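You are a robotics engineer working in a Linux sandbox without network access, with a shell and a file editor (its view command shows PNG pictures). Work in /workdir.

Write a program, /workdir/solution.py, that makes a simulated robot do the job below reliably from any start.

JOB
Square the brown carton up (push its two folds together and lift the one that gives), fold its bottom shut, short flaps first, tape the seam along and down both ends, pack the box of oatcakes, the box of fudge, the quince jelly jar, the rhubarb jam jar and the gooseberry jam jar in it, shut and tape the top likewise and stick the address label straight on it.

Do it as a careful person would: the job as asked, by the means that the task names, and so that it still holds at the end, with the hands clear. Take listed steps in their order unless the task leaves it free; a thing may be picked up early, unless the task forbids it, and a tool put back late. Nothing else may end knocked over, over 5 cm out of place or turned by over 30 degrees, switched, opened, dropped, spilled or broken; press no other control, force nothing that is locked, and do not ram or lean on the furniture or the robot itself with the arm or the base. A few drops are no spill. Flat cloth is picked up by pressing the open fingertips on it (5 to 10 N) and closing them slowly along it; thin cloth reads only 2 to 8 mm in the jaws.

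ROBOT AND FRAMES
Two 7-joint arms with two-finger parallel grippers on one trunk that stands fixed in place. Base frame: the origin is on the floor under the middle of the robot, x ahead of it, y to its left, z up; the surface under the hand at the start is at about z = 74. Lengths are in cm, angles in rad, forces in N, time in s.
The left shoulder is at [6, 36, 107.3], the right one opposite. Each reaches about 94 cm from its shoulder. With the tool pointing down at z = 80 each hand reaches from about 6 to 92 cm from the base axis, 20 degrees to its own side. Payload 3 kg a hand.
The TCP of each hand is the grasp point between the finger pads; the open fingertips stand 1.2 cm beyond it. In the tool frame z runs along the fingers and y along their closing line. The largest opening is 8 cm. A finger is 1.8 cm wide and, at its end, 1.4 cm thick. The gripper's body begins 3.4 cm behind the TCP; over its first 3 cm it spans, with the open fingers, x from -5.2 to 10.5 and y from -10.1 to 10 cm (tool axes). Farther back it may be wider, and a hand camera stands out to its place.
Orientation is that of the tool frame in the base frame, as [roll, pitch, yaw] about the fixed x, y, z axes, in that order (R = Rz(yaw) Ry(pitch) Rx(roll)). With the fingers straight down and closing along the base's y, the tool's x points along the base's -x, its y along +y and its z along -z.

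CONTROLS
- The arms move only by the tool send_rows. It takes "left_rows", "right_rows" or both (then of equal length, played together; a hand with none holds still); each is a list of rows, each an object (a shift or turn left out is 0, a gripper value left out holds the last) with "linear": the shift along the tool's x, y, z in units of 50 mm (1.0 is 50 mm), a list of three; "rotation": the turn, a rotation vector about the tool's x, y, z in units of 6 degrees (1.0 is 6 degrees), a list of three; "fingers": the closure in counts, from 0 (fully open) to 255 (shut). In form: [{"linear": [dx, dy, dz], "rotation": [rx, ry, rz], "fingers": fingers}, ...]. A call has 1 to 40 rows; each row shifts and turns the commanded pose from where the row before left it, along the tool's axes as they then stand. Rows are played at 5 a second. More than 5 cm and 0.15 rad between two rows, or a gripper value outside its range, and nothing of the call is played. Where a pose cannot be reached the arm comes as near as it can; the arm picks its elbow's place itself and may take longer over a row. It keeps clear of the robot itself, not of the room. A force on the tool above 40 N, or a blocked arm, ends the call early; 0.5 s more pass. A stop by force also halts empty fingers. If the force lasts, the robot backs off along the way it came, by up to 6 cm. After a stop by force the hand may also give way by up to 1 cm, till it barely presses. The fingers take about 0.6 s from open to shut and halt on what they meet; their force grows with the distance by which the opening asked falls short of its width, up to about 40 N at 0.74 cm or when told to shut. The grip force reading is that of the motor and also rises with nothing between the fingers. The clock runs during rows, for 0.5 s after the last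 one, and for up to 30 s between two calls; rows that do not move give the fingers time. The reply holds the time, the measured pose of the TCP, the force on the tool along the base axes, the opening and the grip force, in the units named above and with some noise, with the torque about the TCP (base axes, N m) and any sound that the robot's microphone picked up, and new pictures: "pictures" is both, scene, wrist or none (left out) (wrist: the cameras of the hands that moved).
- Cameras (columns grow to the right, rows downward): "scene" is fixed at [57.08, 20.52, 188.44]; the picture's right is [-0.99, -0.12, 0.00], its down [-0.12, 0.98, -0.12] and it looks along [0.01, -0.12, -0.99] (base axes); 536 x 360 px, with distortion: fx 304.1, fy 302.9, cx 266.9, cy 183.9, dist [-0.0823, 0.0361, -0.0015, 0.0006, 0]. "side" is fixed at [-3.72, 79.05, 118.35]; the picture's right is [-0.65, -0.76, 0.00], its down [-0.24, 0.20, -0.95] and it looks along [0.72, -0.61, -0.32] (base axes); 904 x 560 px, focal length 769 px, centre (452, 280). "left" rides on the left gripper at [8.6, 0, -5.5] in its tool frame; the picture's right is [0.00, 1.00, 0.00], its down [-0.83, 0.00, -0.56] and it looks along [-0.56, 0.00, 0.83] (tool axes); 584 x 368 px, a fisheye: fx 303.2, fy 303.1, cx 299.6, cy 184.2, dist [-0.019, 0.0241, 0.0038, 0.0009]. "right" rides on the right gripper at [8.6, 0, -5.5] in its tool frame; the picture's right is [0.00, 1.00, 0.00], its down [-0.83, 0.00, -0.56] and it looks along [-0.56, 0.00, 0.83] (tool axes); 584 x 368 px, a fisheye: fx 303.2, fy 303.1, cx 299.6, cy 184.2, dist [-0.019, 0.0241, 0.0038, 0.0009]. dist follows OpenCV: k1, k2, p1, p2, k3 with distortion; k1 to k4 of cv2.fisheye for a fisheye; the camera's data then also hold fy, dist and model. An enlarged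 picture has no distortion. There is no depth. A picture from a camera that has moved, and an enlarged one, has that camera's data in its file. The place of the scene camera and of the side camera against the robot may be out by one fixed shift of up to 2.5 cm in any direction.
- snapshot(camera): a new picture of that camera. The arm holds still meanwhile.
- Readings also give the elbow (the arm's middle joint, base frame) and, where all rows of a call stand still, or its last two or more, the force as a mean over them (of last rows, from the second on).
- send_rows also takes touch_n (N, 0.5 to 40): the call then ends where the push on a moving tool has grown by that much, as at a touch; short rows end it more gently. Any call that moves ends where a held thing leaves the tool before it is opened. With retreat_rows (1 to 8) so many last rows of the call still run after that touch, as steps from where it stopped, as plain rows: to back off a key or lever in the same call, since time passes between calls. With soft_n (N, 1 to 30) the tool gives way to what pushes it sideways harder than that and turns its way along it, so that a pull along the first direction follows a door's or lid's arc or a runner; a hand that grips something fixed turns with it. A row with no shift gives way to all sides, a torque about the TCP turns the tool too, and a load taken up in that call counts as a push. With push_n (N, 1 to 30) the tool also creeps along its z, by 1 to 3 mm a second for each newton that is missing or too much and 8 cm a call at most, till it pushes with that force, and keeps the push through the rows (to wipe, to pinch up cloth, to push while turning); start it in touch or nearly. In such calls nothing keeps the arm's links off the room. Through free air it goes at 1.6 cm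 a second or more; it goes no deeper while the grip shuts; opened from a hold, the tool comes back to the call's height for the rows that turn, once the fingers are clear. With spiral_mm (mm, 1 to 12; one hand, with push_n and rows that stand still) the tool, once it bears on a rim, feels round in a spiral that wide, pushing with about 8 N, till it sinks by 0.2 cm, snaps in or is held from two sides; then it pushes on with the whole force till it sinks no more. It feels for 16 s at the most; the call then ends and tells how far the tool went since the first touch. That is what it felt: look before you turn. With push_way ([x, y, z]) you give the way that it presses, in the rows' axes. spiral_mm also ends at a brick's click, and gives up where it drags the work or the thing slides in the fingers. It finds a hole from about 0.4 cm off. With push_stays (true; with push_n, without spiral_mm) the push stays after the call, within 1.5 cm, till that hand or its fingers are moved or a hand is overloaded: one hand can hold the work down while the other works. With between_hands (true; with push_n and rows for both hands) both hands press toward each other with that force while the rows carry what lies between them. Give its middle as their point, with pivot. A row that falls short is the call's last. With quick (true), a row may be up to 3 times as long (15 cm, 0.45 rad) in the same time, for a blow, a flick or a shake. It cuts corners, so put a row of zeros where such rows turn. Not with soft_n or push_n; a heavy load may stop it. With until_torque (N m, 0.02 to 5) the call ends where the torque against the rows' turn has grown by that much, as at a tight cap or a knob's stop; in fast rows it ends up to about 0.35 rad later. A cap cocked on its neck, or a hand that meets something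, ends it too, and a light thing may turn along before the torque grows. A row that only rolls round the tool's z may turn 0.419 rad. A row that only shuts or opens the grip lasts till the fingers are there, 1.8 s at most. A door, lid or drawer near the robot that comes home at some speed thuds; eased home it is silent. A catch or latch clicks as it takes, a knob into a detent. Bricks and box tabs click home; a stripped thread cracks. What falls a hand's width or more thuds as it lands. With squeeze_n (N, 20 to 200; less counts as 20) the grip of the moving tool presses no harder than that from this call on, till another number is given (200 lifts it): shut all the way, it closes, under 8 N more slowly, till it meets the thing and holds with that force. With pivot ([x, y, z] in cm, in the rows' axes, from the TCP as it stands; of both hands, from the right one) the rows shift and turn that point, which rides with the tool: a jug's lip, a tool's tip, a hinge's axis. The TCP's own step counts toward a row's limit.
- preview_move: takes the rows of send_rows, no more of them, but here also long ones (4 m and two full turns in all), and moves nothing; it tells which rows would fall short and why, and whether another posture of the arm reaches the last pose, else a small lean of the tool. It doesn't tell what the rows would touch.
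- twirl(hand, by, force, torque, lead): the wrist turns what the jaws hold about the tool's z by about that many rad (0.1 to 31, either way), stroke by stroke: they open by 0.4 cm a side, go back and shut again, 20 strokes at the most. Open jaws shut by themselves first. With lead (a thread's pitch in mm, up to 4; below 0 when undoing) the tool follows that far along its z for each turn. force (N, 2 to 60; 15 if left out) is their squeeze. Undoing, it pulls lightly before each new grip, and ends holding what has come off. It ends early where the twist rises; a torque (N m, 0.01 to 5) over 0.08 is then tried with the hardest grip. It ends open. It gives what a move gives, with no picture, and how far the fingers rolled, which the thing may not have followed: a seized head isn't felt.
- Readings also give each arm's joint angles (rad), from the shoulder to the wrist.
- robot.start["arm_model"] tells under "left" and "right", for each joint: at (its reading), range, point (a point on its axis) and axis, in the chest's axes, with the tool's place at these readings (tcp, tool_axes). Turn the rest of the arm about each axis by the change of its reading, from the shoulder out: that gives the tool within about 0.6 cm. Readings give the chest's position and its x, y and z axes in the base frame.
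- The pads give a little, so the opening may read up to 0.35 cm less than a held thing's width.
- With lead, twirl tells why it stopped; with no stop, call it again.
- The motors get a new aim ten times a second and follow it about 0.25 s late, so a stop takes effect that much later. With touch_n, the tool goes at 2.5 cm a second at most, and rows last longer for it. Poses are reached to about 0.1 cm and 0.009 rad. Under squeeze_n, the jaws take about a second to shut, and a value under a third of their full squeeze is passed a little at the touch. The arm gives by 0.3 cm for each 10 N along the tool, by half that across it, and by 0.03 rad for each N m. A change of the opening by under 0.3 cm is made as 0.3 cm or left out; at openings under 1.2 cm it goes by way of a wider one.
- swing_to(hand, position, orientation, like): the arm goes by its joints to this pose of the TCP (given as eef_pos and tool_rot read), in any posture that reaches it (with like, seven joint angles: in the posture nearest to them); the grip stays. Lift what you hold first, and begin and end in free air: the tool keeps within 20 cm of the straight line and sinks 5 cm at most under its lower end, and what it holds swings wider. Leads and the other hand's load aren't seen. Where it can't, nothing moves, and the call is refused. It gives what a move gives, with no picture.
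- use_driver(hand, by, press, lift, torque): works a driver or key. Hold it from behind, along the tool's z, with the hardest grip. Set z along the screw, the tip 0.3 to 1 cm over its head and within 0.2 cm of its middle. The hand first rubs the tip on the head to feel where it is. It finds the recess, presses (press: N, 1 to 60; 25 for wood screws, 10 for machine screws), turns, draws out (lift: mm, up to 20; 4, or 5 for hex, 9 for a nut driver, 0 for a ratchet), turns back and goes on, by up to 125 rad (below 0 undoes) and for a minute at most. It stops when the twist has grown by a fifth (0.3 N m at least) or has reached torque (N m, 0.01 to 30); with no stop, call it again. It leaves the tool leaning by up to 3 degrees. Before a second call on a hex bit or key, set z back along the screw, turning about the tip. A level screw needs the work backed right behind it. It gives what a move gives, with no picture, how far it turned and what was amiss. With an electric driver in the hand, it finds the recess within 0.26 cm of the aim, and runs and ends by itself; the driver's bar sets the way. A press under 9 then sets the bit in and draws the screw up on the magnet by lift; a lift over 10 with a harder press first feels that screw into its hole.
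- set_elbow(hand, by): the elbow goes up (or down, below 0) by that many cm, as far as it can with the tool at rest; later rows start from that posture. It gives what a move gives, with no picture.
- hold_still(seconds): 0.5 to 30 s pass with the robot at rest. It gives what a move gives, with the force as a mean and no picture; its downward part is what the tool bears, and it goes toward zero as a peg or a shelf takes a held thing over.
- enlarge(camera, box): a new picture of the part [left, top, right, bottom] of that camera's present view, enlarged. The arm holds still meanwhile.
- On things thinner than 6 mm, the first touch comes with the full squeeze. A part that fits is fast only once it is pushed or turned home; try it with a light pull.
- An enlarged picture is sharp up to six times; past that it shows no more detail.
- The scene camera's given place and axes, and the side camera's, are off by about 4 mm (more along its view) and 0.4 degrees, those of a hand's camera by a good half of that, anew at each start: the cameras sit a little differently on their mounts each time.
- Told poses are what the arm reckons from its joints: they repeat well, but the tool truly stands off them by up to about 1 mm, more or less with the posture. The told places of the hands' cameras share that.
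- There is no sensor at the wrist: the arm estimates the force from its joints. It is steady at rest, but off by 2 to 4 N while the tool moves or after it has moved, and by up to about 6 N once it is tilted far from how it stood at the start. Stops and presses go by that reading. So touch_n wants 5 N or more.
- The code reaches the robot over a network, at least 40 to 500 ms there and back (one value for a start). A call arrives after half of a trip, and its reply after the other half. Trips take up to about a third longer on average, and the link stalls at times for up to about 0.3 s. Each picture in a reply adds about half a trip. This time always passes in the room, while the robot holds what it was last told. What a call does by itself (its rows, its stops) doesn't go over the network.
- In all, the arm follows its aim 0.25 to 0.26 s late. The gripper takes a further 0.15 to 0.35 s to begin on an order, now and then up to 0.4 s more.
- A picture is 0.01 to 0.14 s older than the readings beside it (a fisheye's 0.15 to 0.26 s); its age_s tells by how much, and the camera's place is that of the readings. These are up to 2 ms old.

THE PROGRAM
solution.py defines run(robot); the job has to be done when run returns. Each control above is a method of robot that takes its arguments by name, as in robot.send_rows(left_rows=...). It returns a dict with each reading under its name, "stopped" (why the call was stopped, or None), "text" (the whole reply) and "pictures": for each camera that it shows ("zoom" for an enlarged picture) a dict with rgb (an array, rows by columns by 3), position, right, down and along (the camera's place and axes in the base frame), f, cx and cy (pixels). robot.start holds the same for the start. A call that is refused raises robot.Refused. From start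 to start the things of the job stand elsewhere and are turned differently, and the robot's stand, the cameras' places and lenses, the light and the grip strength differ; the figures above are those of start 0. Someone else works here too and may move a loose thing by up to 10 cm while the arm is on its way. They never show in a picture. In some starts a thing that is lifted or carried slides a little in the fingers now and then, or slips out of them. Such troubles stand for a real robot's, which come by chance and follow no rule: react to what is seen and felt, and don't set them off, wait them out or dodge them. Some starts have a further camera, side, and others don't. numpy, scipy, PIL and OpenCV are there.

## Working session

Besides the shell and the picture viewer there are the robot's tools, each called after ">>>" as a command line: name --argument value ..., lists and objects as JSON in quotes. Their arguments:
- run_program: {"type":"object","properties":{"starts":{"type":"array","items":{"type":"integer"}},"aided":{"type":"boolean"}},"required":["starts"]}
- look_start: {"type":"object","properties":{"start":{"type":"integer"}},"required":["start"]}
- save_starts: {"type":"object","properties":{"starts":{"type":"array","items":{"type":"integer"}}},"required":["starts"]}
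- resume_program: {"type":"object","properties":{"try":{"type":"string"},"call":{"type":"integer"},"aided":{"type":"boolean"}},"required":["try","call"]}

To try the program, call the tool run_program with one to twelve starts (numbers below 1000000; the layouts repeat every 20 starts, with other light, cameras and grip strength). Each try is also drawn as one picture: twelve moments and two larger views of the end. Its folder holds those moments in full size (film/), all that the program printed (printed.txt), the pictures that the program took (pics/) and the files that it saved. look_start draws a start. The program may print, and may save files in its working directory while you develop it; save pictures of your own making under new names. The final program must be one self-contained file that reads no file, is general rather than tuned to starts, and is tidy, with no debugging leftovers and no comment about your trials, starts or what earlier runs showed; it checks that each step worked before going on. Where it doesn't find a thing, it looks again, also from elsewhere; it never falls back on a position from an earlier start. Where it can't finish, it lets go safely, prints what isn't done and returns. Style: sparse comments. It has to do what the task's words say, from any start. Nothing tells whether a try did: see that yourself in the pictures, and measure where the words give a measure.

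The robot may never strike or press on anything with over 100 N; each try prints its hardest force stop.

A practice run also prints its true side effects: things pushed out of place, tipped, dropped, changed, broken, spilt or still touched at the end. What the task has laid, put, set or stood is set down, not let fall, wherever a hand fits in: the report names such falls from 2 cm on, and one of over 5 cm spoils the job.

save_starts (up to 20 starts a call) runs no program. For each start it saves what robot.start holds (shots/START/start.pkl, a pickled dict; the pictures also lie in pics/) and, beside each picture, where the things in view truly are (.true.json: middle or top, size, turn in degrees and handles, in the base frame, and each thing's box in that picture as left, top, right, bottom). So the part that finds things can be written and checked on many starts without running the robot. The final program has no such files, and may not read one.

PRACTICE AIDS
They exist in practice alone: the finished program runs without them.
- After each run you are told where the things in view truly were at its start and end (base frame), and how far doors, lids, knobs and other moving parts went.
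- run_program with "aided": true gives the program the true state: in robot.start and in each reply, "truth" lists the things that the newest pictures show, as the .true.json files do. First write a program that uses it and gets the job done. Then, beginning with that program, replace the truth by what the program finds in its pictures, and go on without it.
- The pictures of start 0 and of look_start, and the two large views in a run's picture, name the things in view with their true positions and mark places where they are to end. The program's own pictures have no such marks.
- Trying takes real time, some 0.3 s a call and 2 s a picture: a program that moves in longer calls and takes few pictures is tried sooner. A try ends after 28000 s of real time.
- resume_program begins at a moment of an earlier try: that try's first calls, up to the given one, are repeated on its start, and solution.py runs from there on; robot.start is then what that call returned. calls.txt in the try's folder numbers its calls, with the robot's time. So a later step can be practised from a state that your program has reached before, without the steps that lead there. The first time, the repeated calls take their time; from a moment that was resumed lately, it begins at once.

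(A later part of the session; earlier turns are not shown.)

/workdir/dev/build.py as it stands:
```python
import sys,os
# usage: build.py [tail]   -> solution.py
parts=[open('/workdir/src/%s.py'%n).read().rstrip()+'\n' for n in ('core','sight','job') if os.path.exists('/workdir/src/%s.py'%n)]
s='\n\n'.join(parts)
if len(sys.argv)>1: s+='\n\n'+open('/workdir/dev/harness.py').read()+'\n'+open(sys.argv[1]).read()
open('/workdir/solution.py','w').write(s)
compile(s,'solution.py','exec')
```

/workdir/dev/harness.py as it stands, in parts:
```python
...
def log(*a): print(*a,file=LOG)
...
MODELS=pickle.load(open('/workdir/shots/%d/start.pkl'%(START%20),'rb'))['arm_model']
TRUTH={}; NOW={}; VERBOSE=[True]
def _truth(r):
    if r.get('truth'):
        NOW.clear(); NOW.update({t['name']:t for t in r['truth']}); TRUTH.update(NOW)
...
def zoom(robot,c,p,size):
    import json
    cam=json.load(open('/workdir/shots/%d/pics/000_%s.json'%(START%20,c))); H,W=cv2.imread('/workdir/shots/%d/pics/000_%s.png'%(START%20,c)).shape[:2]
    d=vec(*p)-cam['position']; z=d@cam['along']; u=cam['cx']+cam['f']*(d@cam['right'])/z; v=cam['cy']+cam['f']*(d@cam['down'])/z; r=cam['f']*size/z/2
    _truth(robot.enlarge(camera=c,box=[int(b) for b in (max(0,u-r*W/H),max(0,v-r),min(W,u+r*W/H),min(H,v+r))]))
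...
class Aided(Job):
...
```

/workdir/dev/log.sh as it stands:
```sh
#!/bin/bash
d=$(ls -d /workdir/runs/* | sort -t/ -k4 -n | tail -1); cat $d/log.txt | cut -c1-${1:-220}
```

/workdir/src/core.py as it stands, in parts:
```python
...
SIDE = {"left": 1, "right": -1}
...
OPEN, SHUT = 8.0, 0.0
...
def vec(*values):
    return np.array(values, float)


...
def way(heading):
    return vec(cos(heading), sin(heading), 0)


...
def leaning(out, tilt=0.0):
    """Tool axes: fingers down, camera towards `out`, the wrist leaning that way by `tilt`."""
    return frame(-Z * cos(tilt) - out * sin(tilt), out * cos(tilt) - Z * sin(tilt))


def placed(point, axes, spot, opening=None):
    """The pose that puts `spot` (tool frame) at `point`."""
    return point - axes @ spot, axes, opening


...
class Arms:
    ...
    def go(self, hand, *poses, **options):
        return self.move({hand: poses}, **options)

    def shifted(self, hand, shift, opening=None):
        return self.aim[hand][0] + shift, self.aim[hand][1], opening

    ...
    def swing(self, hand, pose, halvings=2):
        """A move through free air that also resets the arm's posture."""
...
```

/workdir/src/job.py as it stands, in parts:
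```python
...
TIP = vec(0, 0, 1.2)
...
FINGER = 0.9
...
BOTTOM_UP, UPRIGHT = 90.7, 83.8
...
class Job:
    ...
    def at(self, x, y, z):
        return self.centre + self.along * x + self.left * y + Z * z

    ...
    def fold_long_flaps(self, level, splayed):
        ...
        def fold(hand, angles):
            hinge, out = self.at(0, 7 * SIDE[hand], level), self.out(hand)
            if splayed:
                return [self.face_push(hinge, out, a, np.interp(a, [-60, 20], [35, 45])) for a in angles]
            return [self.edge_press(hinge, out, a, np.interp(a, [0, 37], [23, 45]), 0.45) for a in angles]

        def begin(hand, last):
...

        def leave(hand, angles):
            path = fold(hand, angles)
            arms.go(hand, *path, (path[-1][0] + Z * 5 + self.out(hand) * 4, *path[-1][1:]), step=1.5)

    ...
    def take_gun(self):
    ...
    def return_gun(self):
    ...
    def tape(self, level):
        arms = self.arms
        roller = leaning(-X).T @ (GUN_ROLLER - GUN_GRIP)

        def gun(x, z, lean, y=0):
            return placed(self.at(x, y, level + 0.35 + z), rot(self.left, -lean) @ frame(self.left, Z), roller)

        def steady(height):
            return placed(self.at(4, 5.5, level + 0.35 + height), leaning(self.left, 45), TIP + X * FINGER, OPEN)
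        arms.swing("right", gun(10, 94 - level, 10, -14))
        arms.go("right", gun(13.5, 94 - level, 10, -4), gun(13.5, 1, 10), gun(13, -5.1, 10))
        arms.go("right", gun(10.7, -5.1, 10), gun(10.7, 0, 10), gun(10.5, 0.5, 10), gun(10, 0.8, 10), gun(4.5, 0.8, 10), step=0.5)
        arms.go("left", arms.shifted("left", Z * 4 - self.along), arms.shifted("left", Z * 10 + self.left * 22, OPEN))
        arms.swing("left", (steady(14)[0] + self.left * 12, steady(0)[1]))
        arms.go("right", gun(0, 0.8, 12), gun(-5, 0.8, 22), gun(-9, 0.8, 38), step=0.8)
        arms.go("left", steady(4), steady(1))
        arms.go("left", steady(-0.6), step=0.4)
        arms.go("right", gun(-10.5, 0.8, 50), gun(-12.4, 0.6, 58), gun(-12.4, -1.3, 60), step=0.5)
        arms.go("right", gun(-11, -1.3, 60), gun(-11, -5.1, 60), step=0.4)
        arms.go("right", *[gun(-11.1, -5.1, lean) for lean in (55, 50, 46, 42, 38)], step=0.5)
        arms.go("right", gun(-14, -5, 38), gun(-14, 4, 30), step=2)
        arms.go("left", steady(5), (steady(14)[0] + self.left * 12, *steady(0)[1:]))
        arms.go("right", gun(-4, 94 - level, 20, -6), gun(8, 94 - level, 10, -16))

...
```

```bash
cd /workdir && sed -n '/^def trial/,$p' runs/042_start10/solution.py; cat runs/042_start10/log.txt | cut -c1-220 | tail -40; echo ----; sed -n '/^def run/,$p' runs/009_start10/solution.py | tail -60
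```

```text
def trial(robot):
    j=Aided(robot,MODELS); j.centre=vec(49.67,1.03,0); j.heading=-1
    j.ready('left'); j.crease_short_flaps(UPRIGHT); j.ready('left','right'); j.truth_carton()
    j.fold_long_flaps(UPRIGHT,True); zoom(robot,'side',j.at(0,0,85),40); j.truth_carton()
    j.hold_shut(UPRIGHT); zoom(robot,'side',j.at(0,0,85),40)
    j.take_gun(); log(NOW.get('red tape gun'))
    j.tape(UPRIGHT); j.return_gun(); zoom(robot,'side',j.at(0,0,82),30); zoom(robot,'scene',j.at(0,0,82),30)
crease_short_flaps:285 t=445 L[39.5  3.2 92.6] F[0 1 2] w1.7
crease_short_flaps:286 t=452 L[46.6  3.  83.5] F[-1  0  5] w0.0 | [49.7, 8.2, 79.0] -1.0/90 bt=-69 ft=-69 lt=103
crease_short_flaps:287 t=455 L[44.7  3.1 95.8] F[ 0  0 -1] w0.0 | [49.7, 8.2, 79.0] -1.0/90 bt=-69 ft=-69 lt=51
crease_short_flaps:285 t=456 L[59.9  2.8 92.7] F[0 1 1] w0.0
crease_short_flaps:286 t=463 L[52.7  2.8 83.6] F[-1 -1  5] w0.0 | [49.7, 8.2, 79.0] -1.0/90 ft=-69 lt=61 rt=102
crease_short_flaps:287 t=466 L[54.6  2.9 95.8] F[ 0  1 -1] w0.0 | [49.7, 8.2, 79.0] -1.0/90 bt=-69 ft=-69 lt=51 rt=51
ready:248 t=467 L[ 54.6   2.9 106. ] F[1 0 0] w0.0
ready:250 t=469 L[ 50.  15. 112.] F[-1  0  0] w0.0
ready:250 t=471 R[ 49.4 -12.9 112. ] F[-1 -2 -2] w0.0
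carton [49.57  1.03  0.  ] -1.0 [49.6, 1.0, 74.8]
fold_long_flaps:314 t=474 L[49.6  4.8 90.9] F[-1  0 -1] w8.0
fold_long_flaps:315 t=475 L[49.6  4.7 85.1] F[-1  1  5] w8.0 | [49.7, 8.2, 79.0] -1.0/90 ft=-69 lt=87 rt=88
begin:303 t=477 R[ 49.2 -15.7  84.2] F[-1  0  0] w4.2 | [49.7, 8.2, 79.0] -1.0/90 bt=-69 ft=-69 lt=88 rt=88
begin:304 t=482 R[49.4 -3.4 89.1] F[-3 -4 -1] w4.2 | [49.7, 8.3, 79.0] -1.0/90 bt=41 ft=-69 lt=88 rt=88
fold_long_flaps:317 t=484 L[49.7 11.  96.9] F[0 0 0] w5.8 | [49.7, 8.2, 79.0] -1.0/90 bt=41 ft=-69 lt=83 rt=88
fold_long_flaps:319 t=487 L[49.7 11.1 96.9] F[0 1 1] w4.2 R[49.6 -1.3 85.7] F[-1 -4  5] w4.2 | [49.7, 8.4, 79.0] -1.0/90 bt=87 ft=-69 lt=89 rt=90
begin:303 t=489 L[49.8 17.9 84.4] F[-1  1 -1] w4.2
begin:304 t=495 L[49.6  4.9 88.6] F[0 5 2] w4.2 | [49.7, 8.4, 79.0] -1.0/90 bt=88 ft=51 lt=89 rt=90
leave:312 t=497 R[49.4 -8.  94.5] F[-1 -1 -4] w4.2 | [49.7, 8.4, 79.0] -1.0/90 bt=31 ft=51 lt=89 rt=88
fold_long_flaps:322 t=499 R[ 49.4 -13.  112. ] F[-1 -1 -2] w4.2
fold_long_flaps:323 t=501 L[49.6  3.3 85.9] F[0 4 6] w4.2 | [49.7, 8.2, 79.0] -1.0/90 bt=31 ft=86 lt=90 rt=89
leave:312 t=503 L[49.7 10.1 94.6] F[ 1  1 -1] w4.2 | [49.8, 8.2, 79.0] -1.0/90 bt=31 ft=17 lt=88 rt=88
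carton [49.67  1.03  0.  ] -1.0 [49.6, 1.1, 74.8]
hold_shut:334 t=505 L[49.7 10.1 99.6] F[ 0  1 -1] w8.0
hold_shut:335 t=511 L[ 42.7   1.2 100.4] F[-1  0  0] w8.0
hold_shut:336 t=512 L[42.7  1.2 92.3] F[-2  0  1] w8.0
hold_shut:337 t=516 L[42.6  1.  86.6] F[-4 -1  5] w4.2 j7:0.09 q3=-1.1 | [50.8, 10.8, 79.0] -13.0/90 bt=46 ft=42 lt=88 rt=88 stopped in row 15 (left hand): the force on the tool passed its limit at 47 N (the readings are
FAILED ial
    j.hold_shut(UPRIGHT); zoom(robot,'side',j.at(0,0,85),40)
    ~~~~~~~~~~~^^^^^^^^^
  File "solution.py", line 337, in hold_shut
    arms.go("left", *[hold(a) for a in (30, 40, 50, 60, 70, 80, 88, 92, 96)], step=0.7)
    ~~~~~~~^^^^^^^^^^^^^^^^^^^^^^^^^^^^^^^^^^^^^^^^^^^^^^^^^^^^^^^^^^^^^^^^^^^^^^^^^^^^
  File "solution.py", line 177, in go
    return self.move({hand: poses}, **options)
           ~~~~~~~~~^^^^^^^^^^^^^^^^^^^^^^^^^^
  File "solution.py", line 167, in move
    raise Trouble(reply["stopped"])
<run_path>.Trouble: stopped in row 15 (left hand): the force on the tool passed its limit at 47 N (the readings are from after the stop); the commanded pose is now the measured one

----
def run(robot):
    quiet()
    b=Bot(robot)
    c=b.truth['brown carton']; C=V(*c['centre']); C[2]=74
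    ex=rot(Z,c['yaw'])@X; ey=np.cross(Z,ex)
    P=lambda s,t,z: C+ex*s+ey*t+Z*z
    RL=lambda t: rot(ey,-t)@frame(-Z,-ex)
    RR=lambda t: rot(ey,t)@frame(-Z,-ex)
    L=lambda s,z,t:(P(s,0,z)-RL(t)@V(-0.9,0,1.2),RL(t),100)
    R=lambda s,z,t:(P(s,0,z)-RR(t)@V(0.9,0,1.2),RR(t),100)
    st=lambda:print('     ',b.truth['brown carton']['centre'],b.truth['brown carton']['tilt'],b.truth['brown carton left wall']['now'])
    b.path({'right':[(P(26,0,25),frame(-Z,-ey),100)]})
    b.path({'left':[L(-15,12,7),L(-15,1,7),L(-15,.25,7)],'right':[R(9,12,0),R(9,2,0),R(9,.6,0)]},step=3); brief(b,'pressed')
    for k in (1,2,3):
        b.go('right',*R(9-k*1.1,0.6,0),step=0.3); brief(b,'drag')
    b.go('right',*R(9-3,0.6,0),step=0.3); b.path({'right':[R(6,3,0),R(25-3,3,7)]})
    c=b.truth['brown carton']; C=V(*c['centre']); C[2]=74; st()
    b.path({'left':[L(-11,.25,7),L(-9.3,.25,7)],'right':[R(25,.87,7),R(23.3,.87,7)]},step=0.4)
    def arc(th,pre,dz=0): t=math.radians(th); return R(10+(14-pre)*math.cos(t),0.38+(14-pre)*math.sin(t)+dz,7)
    ths=[8,15,22,29,36,43,50,57,64,71]
    b.path({'left':[L(-10+np.interp(th,[8,30,70],[.7,.5,.2]),np.interp(th,[15,60],[.25,.85]),np.interp(th,[15,60],[7,28])) for th in ths],'right':[arc(th,np.interp(th,[8,30],[.7,.5])) for th in ths]},step=0.6); brief(b); st()
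    b.go('right',*arc(78,0.7),step=0.6); brief(b); st()
    b.go('right',*arc(85,0.9),step=0.6); brief(b); st()
    b.path({'left':[L(-11,1,28),L(-12,12,25),L(-25,20,15)]},step=2); brief(b); st()
    for th in (94,102,110,120,130,140):
        b.go('right',*arc(th,np.interp(th,[90,120],[.8,0.1]),np.interp(th,[90,120],[0,.2])),step=0.6); brief(b,th); st()
    b.zoom_at('side',P(3,0,6),35)
    for th in (125,110,100):
        b.go('right',*arc(th,0.1,.2),step=0.8); brief(b,th); st()
    b.go('right',*arc(95,-3),step=0.8); st()
    b.note(robot.hold_still(seconds=5)); tr(b)
    b.zoom_at('side',P(3,0,6),35)
```

```bash
cd /workdir && cat dev/lib.py; cat dev/truths.py; sed -n '/^def run/,$p' runs/015_start10/solution.py | tail -50
```

```text
import numpy as np, math, json
from scipy.spatial.transform import Rotation as Rot
np.set_printoptions(precision=2, suppress=True, linewidth=160)
V=lambda *a: np.array(a,float)
X,Y,Z=np.eye(3)
def unit(v):
    v=np.asarray(v,float); return v/np.linalg.norm(v)
def rot(axis,deg): return Rot.from_rotvec(unit(axis)*math.radians(deg)).as_matrix()
def frame(z,x):
    z=unit(z); x=np.asarray(x,float); x=unit(x-z*(x@z)); return np.column_stack([x,np.cross(z,x),z])
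DOWN=frame(-Z,-X)
def rv(R): return Rot.from_matrix(R).as_rotvec()
class Bot:
    def __init__(s,robot):
        s.r=robot; s.last=robot.start; s.truth={}; s.pics={}; s.note(robot.start); s.sync()
    def sync(s,*hs):
        if not hasattr(s,'cmd'): s.cmd={}
        for h in hs or ('left','right'): s.cmd[h]=s.pose(h)
    def note(s,r):
        if 'left_eef_pos' in r: s.last=r
        for t in r.get('truth',[]) or []: s.truth[t['name']]=t
        s.pics.update(r.get('pictures') or {})
        return r
    def pose(s,h):
        return V(*s.last[h+'_eef_pos']), Rot.from_euler('xyz',s.last[h+'_tool_rot']).as_matrix()
    def force(s,h): return V(*s.last[h+'_ft_force'])
    def show(s,tag=''):
        r=s.last
        print(tag,'t=%.1f'%r['time_s'],'stopped:',r.get('stopped'), r.get('sound',''))
        for h in ('left','right'):
            print('   ',h,r[h+'_eef_pos'],r[h+'_tool_rot'],'F',r[h+'_ft_force'],'T',r[h+'_ft_torque'],'w',r[h+'_width'],r[h+'_grasp_force'],'q',np.array(r[h+'_joint angles']))
    def path(s,way,step=4.0,turn=0.13,**kw):
        """way: {hand:[(p,R,fingers or None)...]} equal lengths"""
        cur={h:s.cmd[h] for h in way}; trail={h:[] for h in way}; rows={h:[] for h in way}
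        n=len(next(iter(way.values())))
        for i in range(n):
            k=1
            for h in way:
                p,R=cur[h]; w=way[h][i]
                k=max(k,math.ceil(np.linalg.norm(w[0]-p)/step-1e-6),math.ceil(np.linalg.norm(rv(R.T@w[1]))/turn-1e-6))
            for h in way:
                p,R=cur[h]; w=way[h][i]; d=(w[0]-p)/k; a=rv(R.T@w[1])/k
                for j in range(k):
                    row={'linear':list(R.T@d/5),'rotation':list(a/math.radians(6))}
                    if len(w)>2 and w[2] is not None: row['fingers']=int(w[2])
                    rows[h].append(row); R=R@Rot.from_rotvec(a).as_matrix(); trail[h].append((p+d*(j+1),R))
                cur[h]=(V(*w[0]),w[1])
        m=len(next(iter(rows.values())))
        pics=kw.pop('pictures',None)
        for i in range(0,m,40):
            k2=dict(kw)
            if pics and i+40>=m: k2['pictures']=pics
            r=s.note(s.r.send_rows(**{h+'_rows':rows[h][i:i+40] for h in rows},**k2))
            if r['stopped'] or 'push_n' in kw or 'soft_n' in kw:
                s.sync(*(way if r['stopped'] is None or 'measured one' not in r['stopped'] else ()))
                if r['stopped']: break
            else:
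                for h in way: s.cmd[h]=trail[h][min(i+40,m)-1]
        return r
    def go(s,h,p,R=None,f=None,**kw):
        return s.path({h:[(V(*p),s.cmd[h][1] if R is None else R,f)]},**kw)
    def grip(s,h,f,n=1,**kw):
        return s.note(s.r.send_rows(**{h+'_rows':[{'fingers':int(f)}]*n},**kw))
    def snap(s,c): return s.note(s.r.snapshot(camera=c))
    def zoom(s,c,box): return s.note(s.r.enlarge(camera=c,box=[int(b) for b in box]))
    def zoom_at(s,c,p,size):
        import os
        cam=load('/workdir/shots/%d/pics/000_%s'%(int(os.getcwd().split('start')[-1].split('_')[0])%20,c)) if c in('side','scene') else s.pics[c]
        d=V(*p)-cam['position']; z=d@cam['along']; u=cam['cx']+cam['f']*(d@cam['right'])/z; v=cam['cy']+cam['f']*(d@cam['down'])/z
        r=cam['f']*size/z/2; H,W=cam['rgb'].shape[:2]
        return s.zoom(c,[max(0,u-r*W/H),max(0,v-r),min(W,u+r*W/H),min(H,v+r)])
def cam_pose(target,dist,along,up):
    """tool pose whose camera looks at target along a direction; up = tool x hint"""
    a=unit(along); Rc=frame(a,up)
    Rt=Rc@frame(V(-0.56,0,0.83),X).T
    return V(*target)-a*dist-Rt@V(8.6,0,-5.5),Rt
def project(cam,P):
    d=np.asarray(P,float)-np.asarray(cam['position']); z=d@np.asarray(cam['along']); z=np.where(np.abs(z)<1e-6,1e-6,z)
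    x=d@np.asarray(cam['right'])/z; y=d@np.asarray(cam['down'])/z
    m=cam.get('model')
    if m=='fisheye':
        k=cam['dist']; r=np.hypot(x,y)+1e-9; t=np.arctan(r); t2=t*t
        s=t*(1+t2*(k[0]+t2*(k[1]+t2*(k[2]+t2*k[3]))))/r; x,y=x*s,y*s
    elif m=='radial':
        k1,k2,p1,p2,k3=cam['dist']; r2=x*x+y*y; s=1+r2*(k1+r2*(k2+r2*k3))
        x,y=x*s+2*p1*x*y+p2*(r2+2*x*x),y*s+p1*(r2+2*y*y)+2*p2*x*y
    uv=np.stack([cam['cx']+cam['f']*x,cam['cy']+cam.get('fy',cam['f'])*y],-1)
    return np.where((z>0)[...,None],uv,-1e4)
def ray(cam,uv):
    import cv2
    uv=np.asarray(uv,float).reshape(-1,1,2); K=np.array([[cam['f'],0,cam['cx']],[0,cam.get('fy',cam['f']),cam['cy']],[0,0,1]])
    m=cam.get('model')
    if m=='fisheye': n=cv2.fisheye.undistortPoints(uv,K,np.asarray(cam['dist'],float))
    else: n=cv2.undistortPoints(uv,K,np.asarray(cam['dist'],float) if m else None)
    n=n.reshape(-1,2)
    return n[:,:1]*np.asarray(cam['right'])+n[:,1:]*np.asarray(cam['down'])+np.asarray(cam['along'])
def hit(cam,uv,z):
    d=ray(cam,uv); p=np.asarray(cam['position']); return p+d*((z-p[2])/d[:,2:])
def ortho(cam,z,x0,x1,y0,y1,res):
    import cv2
    xs=np.arange(x1,x0,-res); ys=np.arange(y1,y0,-res)
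    P=np.stack(np.broadcast_arrays(xs[:,None],ys[None,:],z),-1)
    uv=project(cam,P).astype(np.float32)
    return cv2.remap(cam['rgb'],uv[...,0],uv[...,1],cv2.INTER_LINEAR)
def load(path):
    import cv2
    c=json.load(open(path+'.json')); c['rgb']=cv2.imread(path+'.png')[...,::-1].copy()
    for k in('position','right','down','along'): c[k]=np.array(c[k])
    return c
def angles(b):
    return {n.replace('brown carton ','').replace(' flap','').replace('bottom','b').replace('top','t'):t['now'] for n,t in sorted(b.truth.items()) if 'now' in t}
def brief(b,tag=''):
    r=b.last
    print(tag,'t=%.1f'%r['time_s'],(r.get('stopped') or '')[:75],{k:v for k,v in r.items() if 'sound' in k or 'heard' in k} or '',' L',r['left_eef_pos'],r['left_ft_force'],'R',r['right_eef_pos'],r['right_ft_force'])
def tr(b,tag=''):
    c=b.truth.get('brown carton',{})
    print('  ',tag,c.get('centre'),c.get('yaw'),c.get('tilt'),angles(b))
def quiet():
    import sys,builtins
    f=open('log.txt','w',buffering=1); sys.stdout=f
class Arm:
    def __init__(s,m,chest):
        s.q0=V(*m['at']); s.lo,s.hi=np.array(m['range']).T
        s.pt=np.array(m['point'])+chest; s.ax=np.array([unit(a) for a in m['axis']])
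        s.tcp=V(*m['tcp'])+chest; u,_,v=np.linalg.svd(np.array(m['tool_axes']).T); s.R0=u@v
        s.K=[np.array([[0,-a[2],a[1]],[a[2],0,-a[0]],[-a[1],a[0],0]]) for a in s.ax]; s.K2=[k@k for k in s.K]
    def fk(s,q):
        R=np.eye(3); t=np.zeros(3); P=np.empty((7,3)); A=np.empty((7,3))
        for i,d in enumerate(q-s.q0):
            P[i]=R@s.pt[i]+t; A[i]=R@s.ax[i]
            R=R@(np.eye(3)+math.sin(d)*s.K[i]+(1-math.cos(d))*s.K2[i]); t=P[i]-R@s.pt[i]
        return R@s.tcp+t,R@s.R0,P,A
    def ik(s,p,R,q,n=60,pull=0.0):
        q=np.array(q,float); mid=(s.lo+s.hi)/2; half=(s.hi-s.lo)/2
        for it in range(n):
            pp,RR,P,A=s.fk(q); e=np.r_[(p-pp)/30,rv(R@RR.T)]
            if np.abs(e).max()<1e-3 and (pull==0 or it>n-15): break
            J=np.r_[np.cross(A,pp-P).T/30,A.T]; Ji=J.T@np.linalg.inv(J@J.T+1e-3*np.eye(6))
            dq=Ji@e
            if pull and it<n-15: dq+=(np.eye(7)-Ji@J)@(-pull*((q-mid)/half)**5)
            q=np.clip(q+dq*min(1,0.4/(np.abs(dq).max()+1e-9)),s.lo,s.hi)
        return q,np.abs(e).max()
    def margin(s,q): return min((q-s.lo).min(),(s.hi-q).min())
def words(r):
    return [l[:160] for l in r.get('text','').split('\n') if l and not l.startswith(('left_','right_','chest','time_s','truth'))]
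def brief(b,tag='',hs='LR'):
    r=b.last; s='%s t=%.1f %s'%(tag,r['time_s'],words(r) or '')
    for h in ('left','right'):
        if h[0].upper() in hs:
            p,R=b.pose(h); e=np.linalg.norm(p-b.cmd[h][0])
            s+=' %s%s F%s w%.2f'%(h[0].upper(),np.round(p,1),np.round(b.force(h),1),r[h+'_width'])+(' OFF %.1f'%e if e>.8 else '')
    print(s)
def qs(b,h): print('   q',h,V(*b.last[h+'_joint angles']),'elbow',b.last[h+'_elbow'])
def tr(b,tag=''):
    now={t['name']:t for t in b.last.get('truth',[])}
    c=now.get('brown carton',{})
    print('  ',tag,c.get('centre'),c.get('yaw'),c.get('tilt'),' '.join('%s=%.0f'%(''.join(w[0] for w in n.split()[2:4]).replace('bw','Bw'),t['now']) for n,t in sorted(now.items()) if 'now' in t))
def words(r):
    return [l[:200] for l in r.get('text','').split('\n') if l and not l.startswith(('left_','right_','chest','time_s','truth','stops so','right joints','left joints'))]
def posture(a,p,R,seeds,w3=0.15):
    """joint angles for a pose, far from the joint ends and with the elbow up"""
    mid=(a.lo+a.hi)/2; half=(a.hi-a.lo)/2; best=None
    for q in seeds:
        q=np.array(q,float)
        for it in range(70):
            pp,RR,P,A=a.fk(q); e=np.r_[(p-pp)/30,rv(R@RR.T)]
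            J=np.r_[np.cross(A,pp-P).T/30,A.T]; Ji=J.T@np.linalg.inv(J@J.T+1e-3*np.eye(6))
            g=((q-mid)/half)**5; g[2]+=w3*q[2]
            dq=Ji@e-(np.eye(7)-Ji@J)@g*(0.5 if it<55 else 0)
            q=np.clip(q+dq*min(1,0.4/(np.abs(dq).max()+1e-9)),a.lo,a.hi)
        c=100*np.abs(e).max()+(((q-mid)/half)**6).sum()/6+w3*q[2]**2/2
        if best is None or c<best[0]: best=(c,q,np.abs(e).max())
    return best[1],best[2]
def nominal(a,p,R):
    d=p-R[:,2]*21-a.pt[0]; s=np.sign(a.ax[0][2]); az=math.atan2(d[1],d[0])*s
    return [V(az,0.2,0,2.2,k,1.0,j) for k,j in ((0,0),(1.5,-1),(-1.5,-1),(1.5,1),(-1.5,1))]
def swing(b,h,p,R,near=False):
    if not hasattr(b,'arm'):
        import pickle
        d=pickle.load(open('/workdir/shots/0/start.pkl','rb'))
        b.arm={k:Arm(d['arm_model'][k],V(*d['chest position'])) for k in('left','right')}
    a=b.arm[h]; q0=V(*b.last[h+'_joint angles']); p=V(*p)
    q,e=posture(a,p,R,[q0] if near else [q0]+nominal(a,p,R))
    r=b.note(b.r.swing_to(hand=h,position=list(p),orientation=list(Rot.from_matrix(R).as_euler('xyz')),like=list(q)))
    print('   swing',h,'e%.3f'%e,q,'got',V(*r[h+'_joint angles']),'t=%.1f'%r['time_s'],words(r) or '')
    b.cmd[h]=(p,R) if not r['stopped'] else b.pose(h)
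    return r
swing1=swing
def swing(b,h,p,R,near=False,depth=0):
    try: return swing1(b,h,p,R,near)
    except b.r.Refused as e:
        if depth>1: raise
        print('   refused',h,e)
        p0,R0=b.pose(h); Rm=R0@Rot.from_rotvec(rv(R0.T@R)/2).as_matrix()
        swing(b,h,(p0+V(*p))/2,Rm,True,depth+1); return swing(b,h,p,R,near,depth+1)
import json,glob,pickle,numpy as np
def truth(i):
    T={}
    for f in glob.glob(f'/workdir/shots/{i}/pics/*.true.json'):
        d=json.load(open(f))
        for t in (d if isinstance(d,list) else d.get('things',d)): T[t['name']]=t
    return T
def run(robot):
    quiet()
    b=Bot(robot)
    C=V(50.7,1.5,74); ex=rot(Z,-94)@X; ey=np.cross(Z,ex)
    P=lambda s,t,z: C+ex*s+ey*t+Z*z
    p,R=b.pose('right'); qs(b,'right')
    Rp=frame(ey,ex)
    b.path({'right':[(p+Z*5,R,120),(V(42,-18,108),DOWN,120)]}); qs(b,'right')
    swing(b,'right',P(8,-18,30),Rp); tr(b)
    b.path({'right':[(P(1.5,-17,22),Rp,120),(P(1.5,-16,14.5),Rp,120),(P(1.5,-9.3,14.5),Rp,120)]}); brief(b); qs(b,'right')
    b.grip('right',255,3); brief(b); tr(b)
    if b.last['right_width']<0.1: return
    M=P(0.8,0,7.35); off=Rp.T@(b.cmd['right'][0]-M)
    def H(m,Rt): return V(*m)+Rt@off,Rt
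    W=V(50,2,0)
    b.path({'right':[H(M+Z*8,Rp)]}); brief(b); tr(b); b.zoom_at('side',M+Z*8,45)
    for a in (45,90):
        swing(b,'right',*H(M+Z*11,rot(ex,-a)@Rp),near=True); tr(b)
    b.zoom_at('side',M+Z*8,45)
    b.path({'right':[H(W+Z*89,DOWN)]}); brief(b); tr(b); qs(b,'right')
    b.path({'right':[H(W+Z*86.5,DOWN)]},step=1); brief(b); tr(b)
    b.path({'right':[H(W+Z*85.8,DOWN)]},step=.5); brief(b); tr(b)
    b.grip('right',100,3); tr(b)
    b.go('right',b.cmd['right'][0]+Z*8); tr(b); b.zoom_at('side',W+Z*86,45)
    for n,t in b.truth.items():
        if n=='brown carton' or 'wall' in n: print({k:v for k,v in t.items() if k!='box'})
```

View /workdir/start0/pics/000_scene.png

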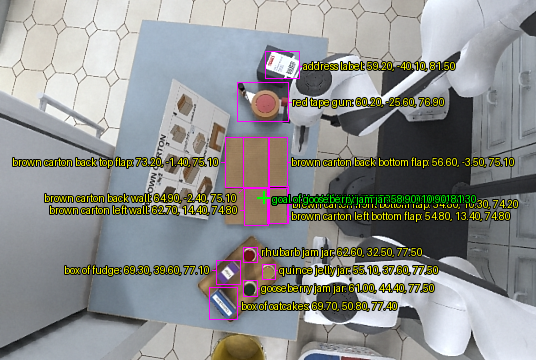

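View /workdir/start0/pics/000_side.png

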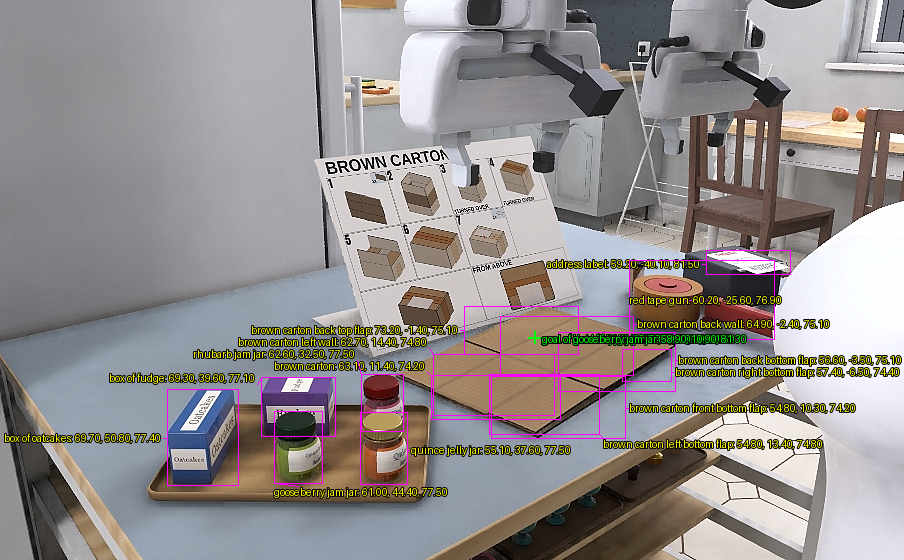

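```bash
cd /workdir && grep -n "" runs/042_start10/calls.txt | sed -n '262,280p' | cut -c1-150; python3 - <<'E'
import re
s=open('src/job.py').read()
a=s.index('        def leave(hand, angles):'); b=s.index('    # Tape.')
s=s[:a]+'''        def pin(hand, x, y, turn=0, opening=4.2, depth=0.5):
            return self.pin(self.at(x, y, level + 0.35 - depth), SIDE[hand] * (90 + turn), opening)

        arms.go("left", (self.at(0, 3.7, level + 12), axes, OPEN), (self.at(0, 3.7, level + 7), axes, OPEN))
        arms.go("left", (self.at(0, 3.7, level + 1.1), axes, OPEN), step=1.5)
        begin("right", 41)
        arms.go("left", (self.at(0, 3.9, level + 5), axes, OPEN), (self.at(0, 4.2, level + 9.5), axes, OPEN),
                (self.at(0, 10, level + 13), axes, 4.2), step=2)
        arms.go("right", *fold("right", [48, 55, 65, 75, 85]), pin("right", 0, -1.5), pin("right", 4.5, -1.7), step=0.8)
        begin("left", 52)
        arms.go("left", *fold("left", [65, 75, 85]), pin("left", 0, 1.5), pin("left", -5, 1.7, depth=0.4), step=0.8)
        arms.go("left", pin("left", -5.2, 0.9, 20, 5, 0.4), pin("left", -5.5, 0, 40, 5.5, 0.45), step=0.5, turn=0.06)
        arms.go("right", pin("right", 4.5, -3, depth=-2), pin("right", 4.5, -12, depth=-12), step=2)

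    def pin(self, point, heading, opening):
        """The lower edges of the slanted fingertips slide freely on the card."""
        return placed(point, leaning(way(self.heading + heading), 45), TIP + X * FINGER, opening)

'''+s[b:]
s=s.replace('''        arms.go("left", arms.shifted("left", Z * 4 - self.along), arms.shifted("left", Z * 10 + self.left * 22, OPEN))
        arms.swing("left", (steady(14)[0] + self.left * 12, steady(0)[1]))
''','''        arms.go("left", arms.shifted("left", Z * 4 + self.left * 2), (steady(10)[0] + self.left * 16 - self.along * 5, *steady(0)[1:]))
''')
s=s.replace("return placed(self.at(4, 5.5, level + 0.35 + height), leaning(self.left, 45), TIP + X * FINGER, OPEN)","return self.pin(self.at(4, 5.5, level + 0.35 + height), 90, OPEN)")
open('src/job.py','w').write(s)
E
cat > /tmp/t.py <<'E'
def trial(robot):
    j=Aided(robot,MODELS); j.centre=vec(49.57,1.03,0); j.heading=-1
    _truth(robot.snapshot(camera='scene')); log(TRUTH.get('red tape gun'))
    j.fold_long_flaps(UPRIGHT,True); zoom(robot,'side',j.at(0,0,85),40)
    j.take_gun(); log(NOW.get('red tape gun'))
    j.tape(UPRIGHT); j.return_gun(); zoom(robot,'side',j.at(0,0,82),30); zoom(robot,'scene',j.at(0,0,82),30)
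E
python3 dev/build.py /tmp/t.py
```

```text
262:262 437.0 s send_rows
263:263 439.0 s send_rows
264:264 439.1 s enlarge
265:265 439.9 s send_rows
266:266 443.0 s swing_to
267:267 445.1 s send_rows
268:268 451.7 s send_rows
269:269 454.9 s send_rows
270:270 456.4 s send_rows
271:271 463.0 s send_rows
272:272 466.1 s send_rows
273:273 467.3 s send_rows
274:274 469.4 s swing_to
275:275 470.7 s swing_to
276:276 470.7 s snapshot
277:277 473.5 s send_rows
278:278 474.8 s send_rows
279:279 477.0 s send_rows
280:280 482.2 s send_rows
```

>>> resume_program --try "runs/042_start10" --call 276 --aided true

```text
start 10: the program ran to its end; ended at 572 s after 38 calls; force stops 0; side effects: none; picture: runs/043_start10/film.png
truly, at the start (base frame, cm): brown carton middle [50.5, -1.3, 74.2], turned -94.0 degrees; box of oatcakes middle [65.4, 41.2, 77.4], turned -73.0 degrees; brown carton inside top [46.3, -1.0, 81.3], turned -94.0 degrees; box of fudge middle [59.1, 31.9, 77.1], turned -73.0 degrees; quince jelly jar middle [46.0, 37.8, 77.5], turned -73.0 degrees; rhubarb jam jar middle [49.7, 29.5, 77.5], turned -73.0 degrees; gooseberry jam jar middle [54.6, 40.5, 77.5], turned -73.0 degrees; address label middle [55.2, -48.4, 81.5], turned -92.0 degrees; preserves tray middle [56.4, 36.4, 74.5], turned -73.0 degrees; brown carton left bottom flap middle [42.7, 2.3, 74.8], turned to 0.0 degrees (shut 90.0, open 0.0); brown carton front bottom flap middle [42.1, -0.7, 74.2], turned to 0.0 degrees (shut 90.0, open 0.0); brown carton back bottom flap middle [41.1, -14.6, 75.1], turned to 0.0 degrees (shut 90.0, open 0.0); brown carton left wall middle [50.7, 1.7, 74.8], turned to 2.0 degrees (shut 90.0, open 0.0); brown carton back wall middle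 [49.5, -15.2, 75.1], turned to 178.0 degrees (shut 90.0, open 0.0); brown carton right bottom flap middle [41.3, -17.7, 74.4], turned to -0.0 degrees (shut 90.0, open 0.0); brown carton left top flap middle [58.6, 1.1, 74.8], turned to 0.0 degrees (shut 90.0, open 0.0)
truly, at the end (base frame, cm): brown carton middle [51.0, 8.6, 79.0], turned 0.0 degrees; box of oatcakes middle [46.8, -3.3, 77.7], turned 177.0 degrees; box of fudge middle [59.1, 29.6, 77.1], turned -73.0 degrees; quince jelly jar middle [56.5, 2.9, 77.8], turned -71.0 degrees; rhubarb jam jar middle [51.2, 2.9, 77.4], turned -72.0 degrees; gooseberry jam jar middle [45.6, 2.9, 77.8], turned -71.0 degrees; address label middle [55.2, -48.4, 81.5], turned -92.0 degrees; brown carton front top flap middle [51.0, 6.5, 86.7], turned to 35.1 degrees (shut 90.0, open 0.0); brown carton right top flap middle [57.9, 1.3, 83.5], turned to 88.2 degrees (shut 90.0, open 0.0); brown carton left top flap middle [44.7, 1.6, 83.5], turned to 88.2 degrees (shut 90.0, open 0.0); brown carton back top flap middle [51.6, -3.7, 86.7], turned to 34.7 degrees (shut 90.0, open 0.0); brown carton right wall middle [61.5, 1.4, 79.0], turned to 87.3 degrees (shut 90.0, open 0.0); red tape gun middle [57.9, -34.1, 76.9], turned 0.0 degrees; brown carton front bottom flap middle [51.0, 5.0, 74.2], turned to 90.0 degrees (shut 90.0, open 0.0); label feeder middle [57.7, -48.5, 77.7], turned -92.0 degrees; brown carton left wall middle [41.1, 1.4, 79.0], turned to 87.3 degrees (shut 90.0, open 0.0)
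truly, parts that move: brown carton left bottom flap turns from 90 (shut) to 0 (open) degrees: 0 at the start, 0 to 89.7 on the way, 89.7 at the end; brown carton front bottom flap turns from 90 (shut) to 0 (open) degrees: 0 at the start, 0 to 90 on the way, 90 at the end; brown carton back bottom flap turns from 90 (shut) to 0 (open) degrees: 0 at the start, 0 to 90 on the way, 90 at the end; brown carton left wall turns from 90 (shut) to 0 (open) degrees: 2 at the start, 2 to 87.4 on the way, 87.3 at the end; brown carton back wall turns from 90 (shut) to 0 (open) degrees: 178 at the start, 92.6 to 178 on the way, 92.7 at the end; brown carton right bottom flap turns from 90 (shut) to 0 (open) degrees: -0 at the start, -0 to 89.7 on the way, 89.7 at the end; brown carton left top flap turns from 90 (shut) to 0 (open) degrees: 0 at the start, 0 to 103.3 on the way, 88.2 at the end; brown carton front top flap turns from 90 (shut) to 0 (open) degrees: -69.2 at the start, -69.2 to 90.3 on the way, 35.1 at the end
```

```bash
cd /workdir && dev/log.sh 250
```

```text
None
fold_long_flaps:313 t=474 L[49.6  4.8 90.8] F[-1 -1  0] w8.0 | [49.7, 8.2, 79.0] -1.0/90 bt=-69 ft=-69 lt=51 rt=51
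fold_long_flaps:314 t=475 L[49.6  4.7 85.2] F[-1 -1  5] w8.0 | [49.9, 8.3, 79.0] -1.0/90 ft=-69 lt=87 rt=87
begin:303 t=477 R[ 49.2 -15.7  84.3] F[-1 -1 -1] w4.2 | [49.9, 8.3, 79.0] -1.0/90 bt=-69 ft=-69 lt=87 rt=87
begin:304 t=482 R[49.4 -3.5 89.1] F[ 0 -4  0] w4.2 | [49.9, 8.3, 79.0] -1.0/90 bt=41 ft=-69 lt=88 rt=88
fold_long_flaps:316 t=485 L[49.7 11.  96.9] F[0 0 0] w5.8 | [49.9, 8.3, 79.0] -1.0/90 bt=40 ft=-69 lt=83 rt=88
fold_long_flaps:318 t=488 L[49.6 11.  96.9] F[-1  0  1] w4.2 R[53.9 -0.8 85.4] F[-3 -2  7] w4.2 | [51.3, 8.7, 79.0] 0.0/90 bt=90 ft=-69 lt=90 rt=90
begin:303 t=490 L[49.8 17.9 84.5] F[0 1 1] w4.2
begin:304 t=496 L[49.6  4.8 88.6] F[0 5 2] w4.2 | [51.3, 8.7, 79.0] 0.0/90 bt=90 ft=53 lt=90 rt=90
fold_long_flaps:320 t=500 L[44.6  2.9 85.5] F[2 2 3] w4.2 | [51.3, 8.7, 79.0] 0.0/90 bt=90 ft=90 lt=90 rt=90
fold_long_flaps:321 t=503 L[43.9  1.2 85.5] F[1 0 2] w5.5 j5:0.04
fold_long_flaps:322 t=505 R[ 53.8 -11.2  97.5] F[-1  0 -2] w4.2 | [51.3, 8.7, 79.0] 0.0/90 bt=75 ft=89 lt=90
take_gun:334 t=509 R[ 52.8 -35.8 104.9] F[ 0  1 -2] w4.2 | [51.3, 8.7, 79.0] 0.0/90 bt=75 ft=89 lt=90 rt=90
take_gun:335 t=510 R[ 52.7 -35.8  81.9] F[-2 -2 -1] w4.8 | [51.3, 8.7, 79.0] 0.0/90 bt=74 ft=89 lt=90
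take_gun:336 t=512 R[ 52.8 -36.   77.9] F[-8 -3 23] w4.8
take_gun:337 t=514 R[ 52.8 -36.   77.9] F[-2  1 19] w2.2
take_gun:339 t=516 R[ 52.8 -35.9 107. ] F[ 1 -1 -6] w2.2
{'name': 'red tape gun', 'centre': [57.4, -34.1, 106.0], 'size': [30.7, 12.5, 5.8], 'yaw': 0.0, 'tilt': 1, 'foot_top_z': [102.7, 109.2], 'handles': [[48.0, -35.8, 106.2]]}
tape:359 t=519 R[ 59.6 -13.1 113.3] F[-1 -2 -7] w2.2 | [51.3, 8.7, 79.0] 0.0/90 bt=73 ft=90 lt=90
tape:360 t=522 R[62.9  0.6 98.1] F[ 3  0 -5] w2.2 | [51.3, 8.7, 79.0] 0.0/90 bt=73 ft=89 lt=90 heard: rip
tape:361 t=528 R[ 54.3   0.9 104.4] F[ 2 -1  4] w2.2 | [51.0, 8.6, 79.0] 0.0/90 bt=36 ft=90 lt=90 heard: rip
tape:362 t=531 L[48.9 22.7 95.7] F[0 2 0] w8.0 | [51.0, 8.6, 79.0] 0.0/90 bt=36 ft=90 lt=90 rt=90
tape:363 t=538 R[ 31.8   1.3 102.1] F[ 0 -1  0] w2.2 heard: snap
tape:364 t=540 L[53.7  6.7 86.8] F[0 1 1] w8.0
tape:365 t=542 L[53.7  6.7 85.4] F[-1  1  9] w8.0
tape:366 t=547 R[22.7  1.4 95.4] F[-1 -2 -4] w2.2 j4:0.04
tape:367 t=551 R[24.   1.4 91.5] F[-1 -1 -7] w2.2 j4:0.12
tape:368 t=555 R[29.6  1.3 96.1] F[-1 -2 -7] w2.2
tape:369 t=557 R[ 29.2   1.3 106.2] F[ 0  0 -7] w2.2
tape:370 t=559 L[53.8 18.8 99.7] F[0 0 0] w8.0 | [51.0, 8.6, 79.0] 0.0/90 bt=35 ft=35 lt=88 rt=88
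tape:371 t=561 R[ 57.5 -15.1 113.5] F[-2 -1 -6] w2.2
return_gun:344 t=564 R[ 52.8 -35.9 106.9] F[-1  0 -6] w2.2
return_gun:345 t=566 R[ 53.  -35.7  79. ] F[-1 -1 -5] w2.2
return_gun:346 t=568 R[ 53.  -35.7  78.1] F[ 0 -1 -5] w2.2 stopped in row 4 (right hand): the force on the tool changed by as much as was asked; the commanded pose now lies on the row's line, as far along as t
return_gun:347 t=569 R[ 53.  -35.7  78.1] F[ 1  0 -1] w4.8
return_gun:348 t=571 R[ 53.  -35.8 104.1] F[ 0  0 -2] w4.8
```

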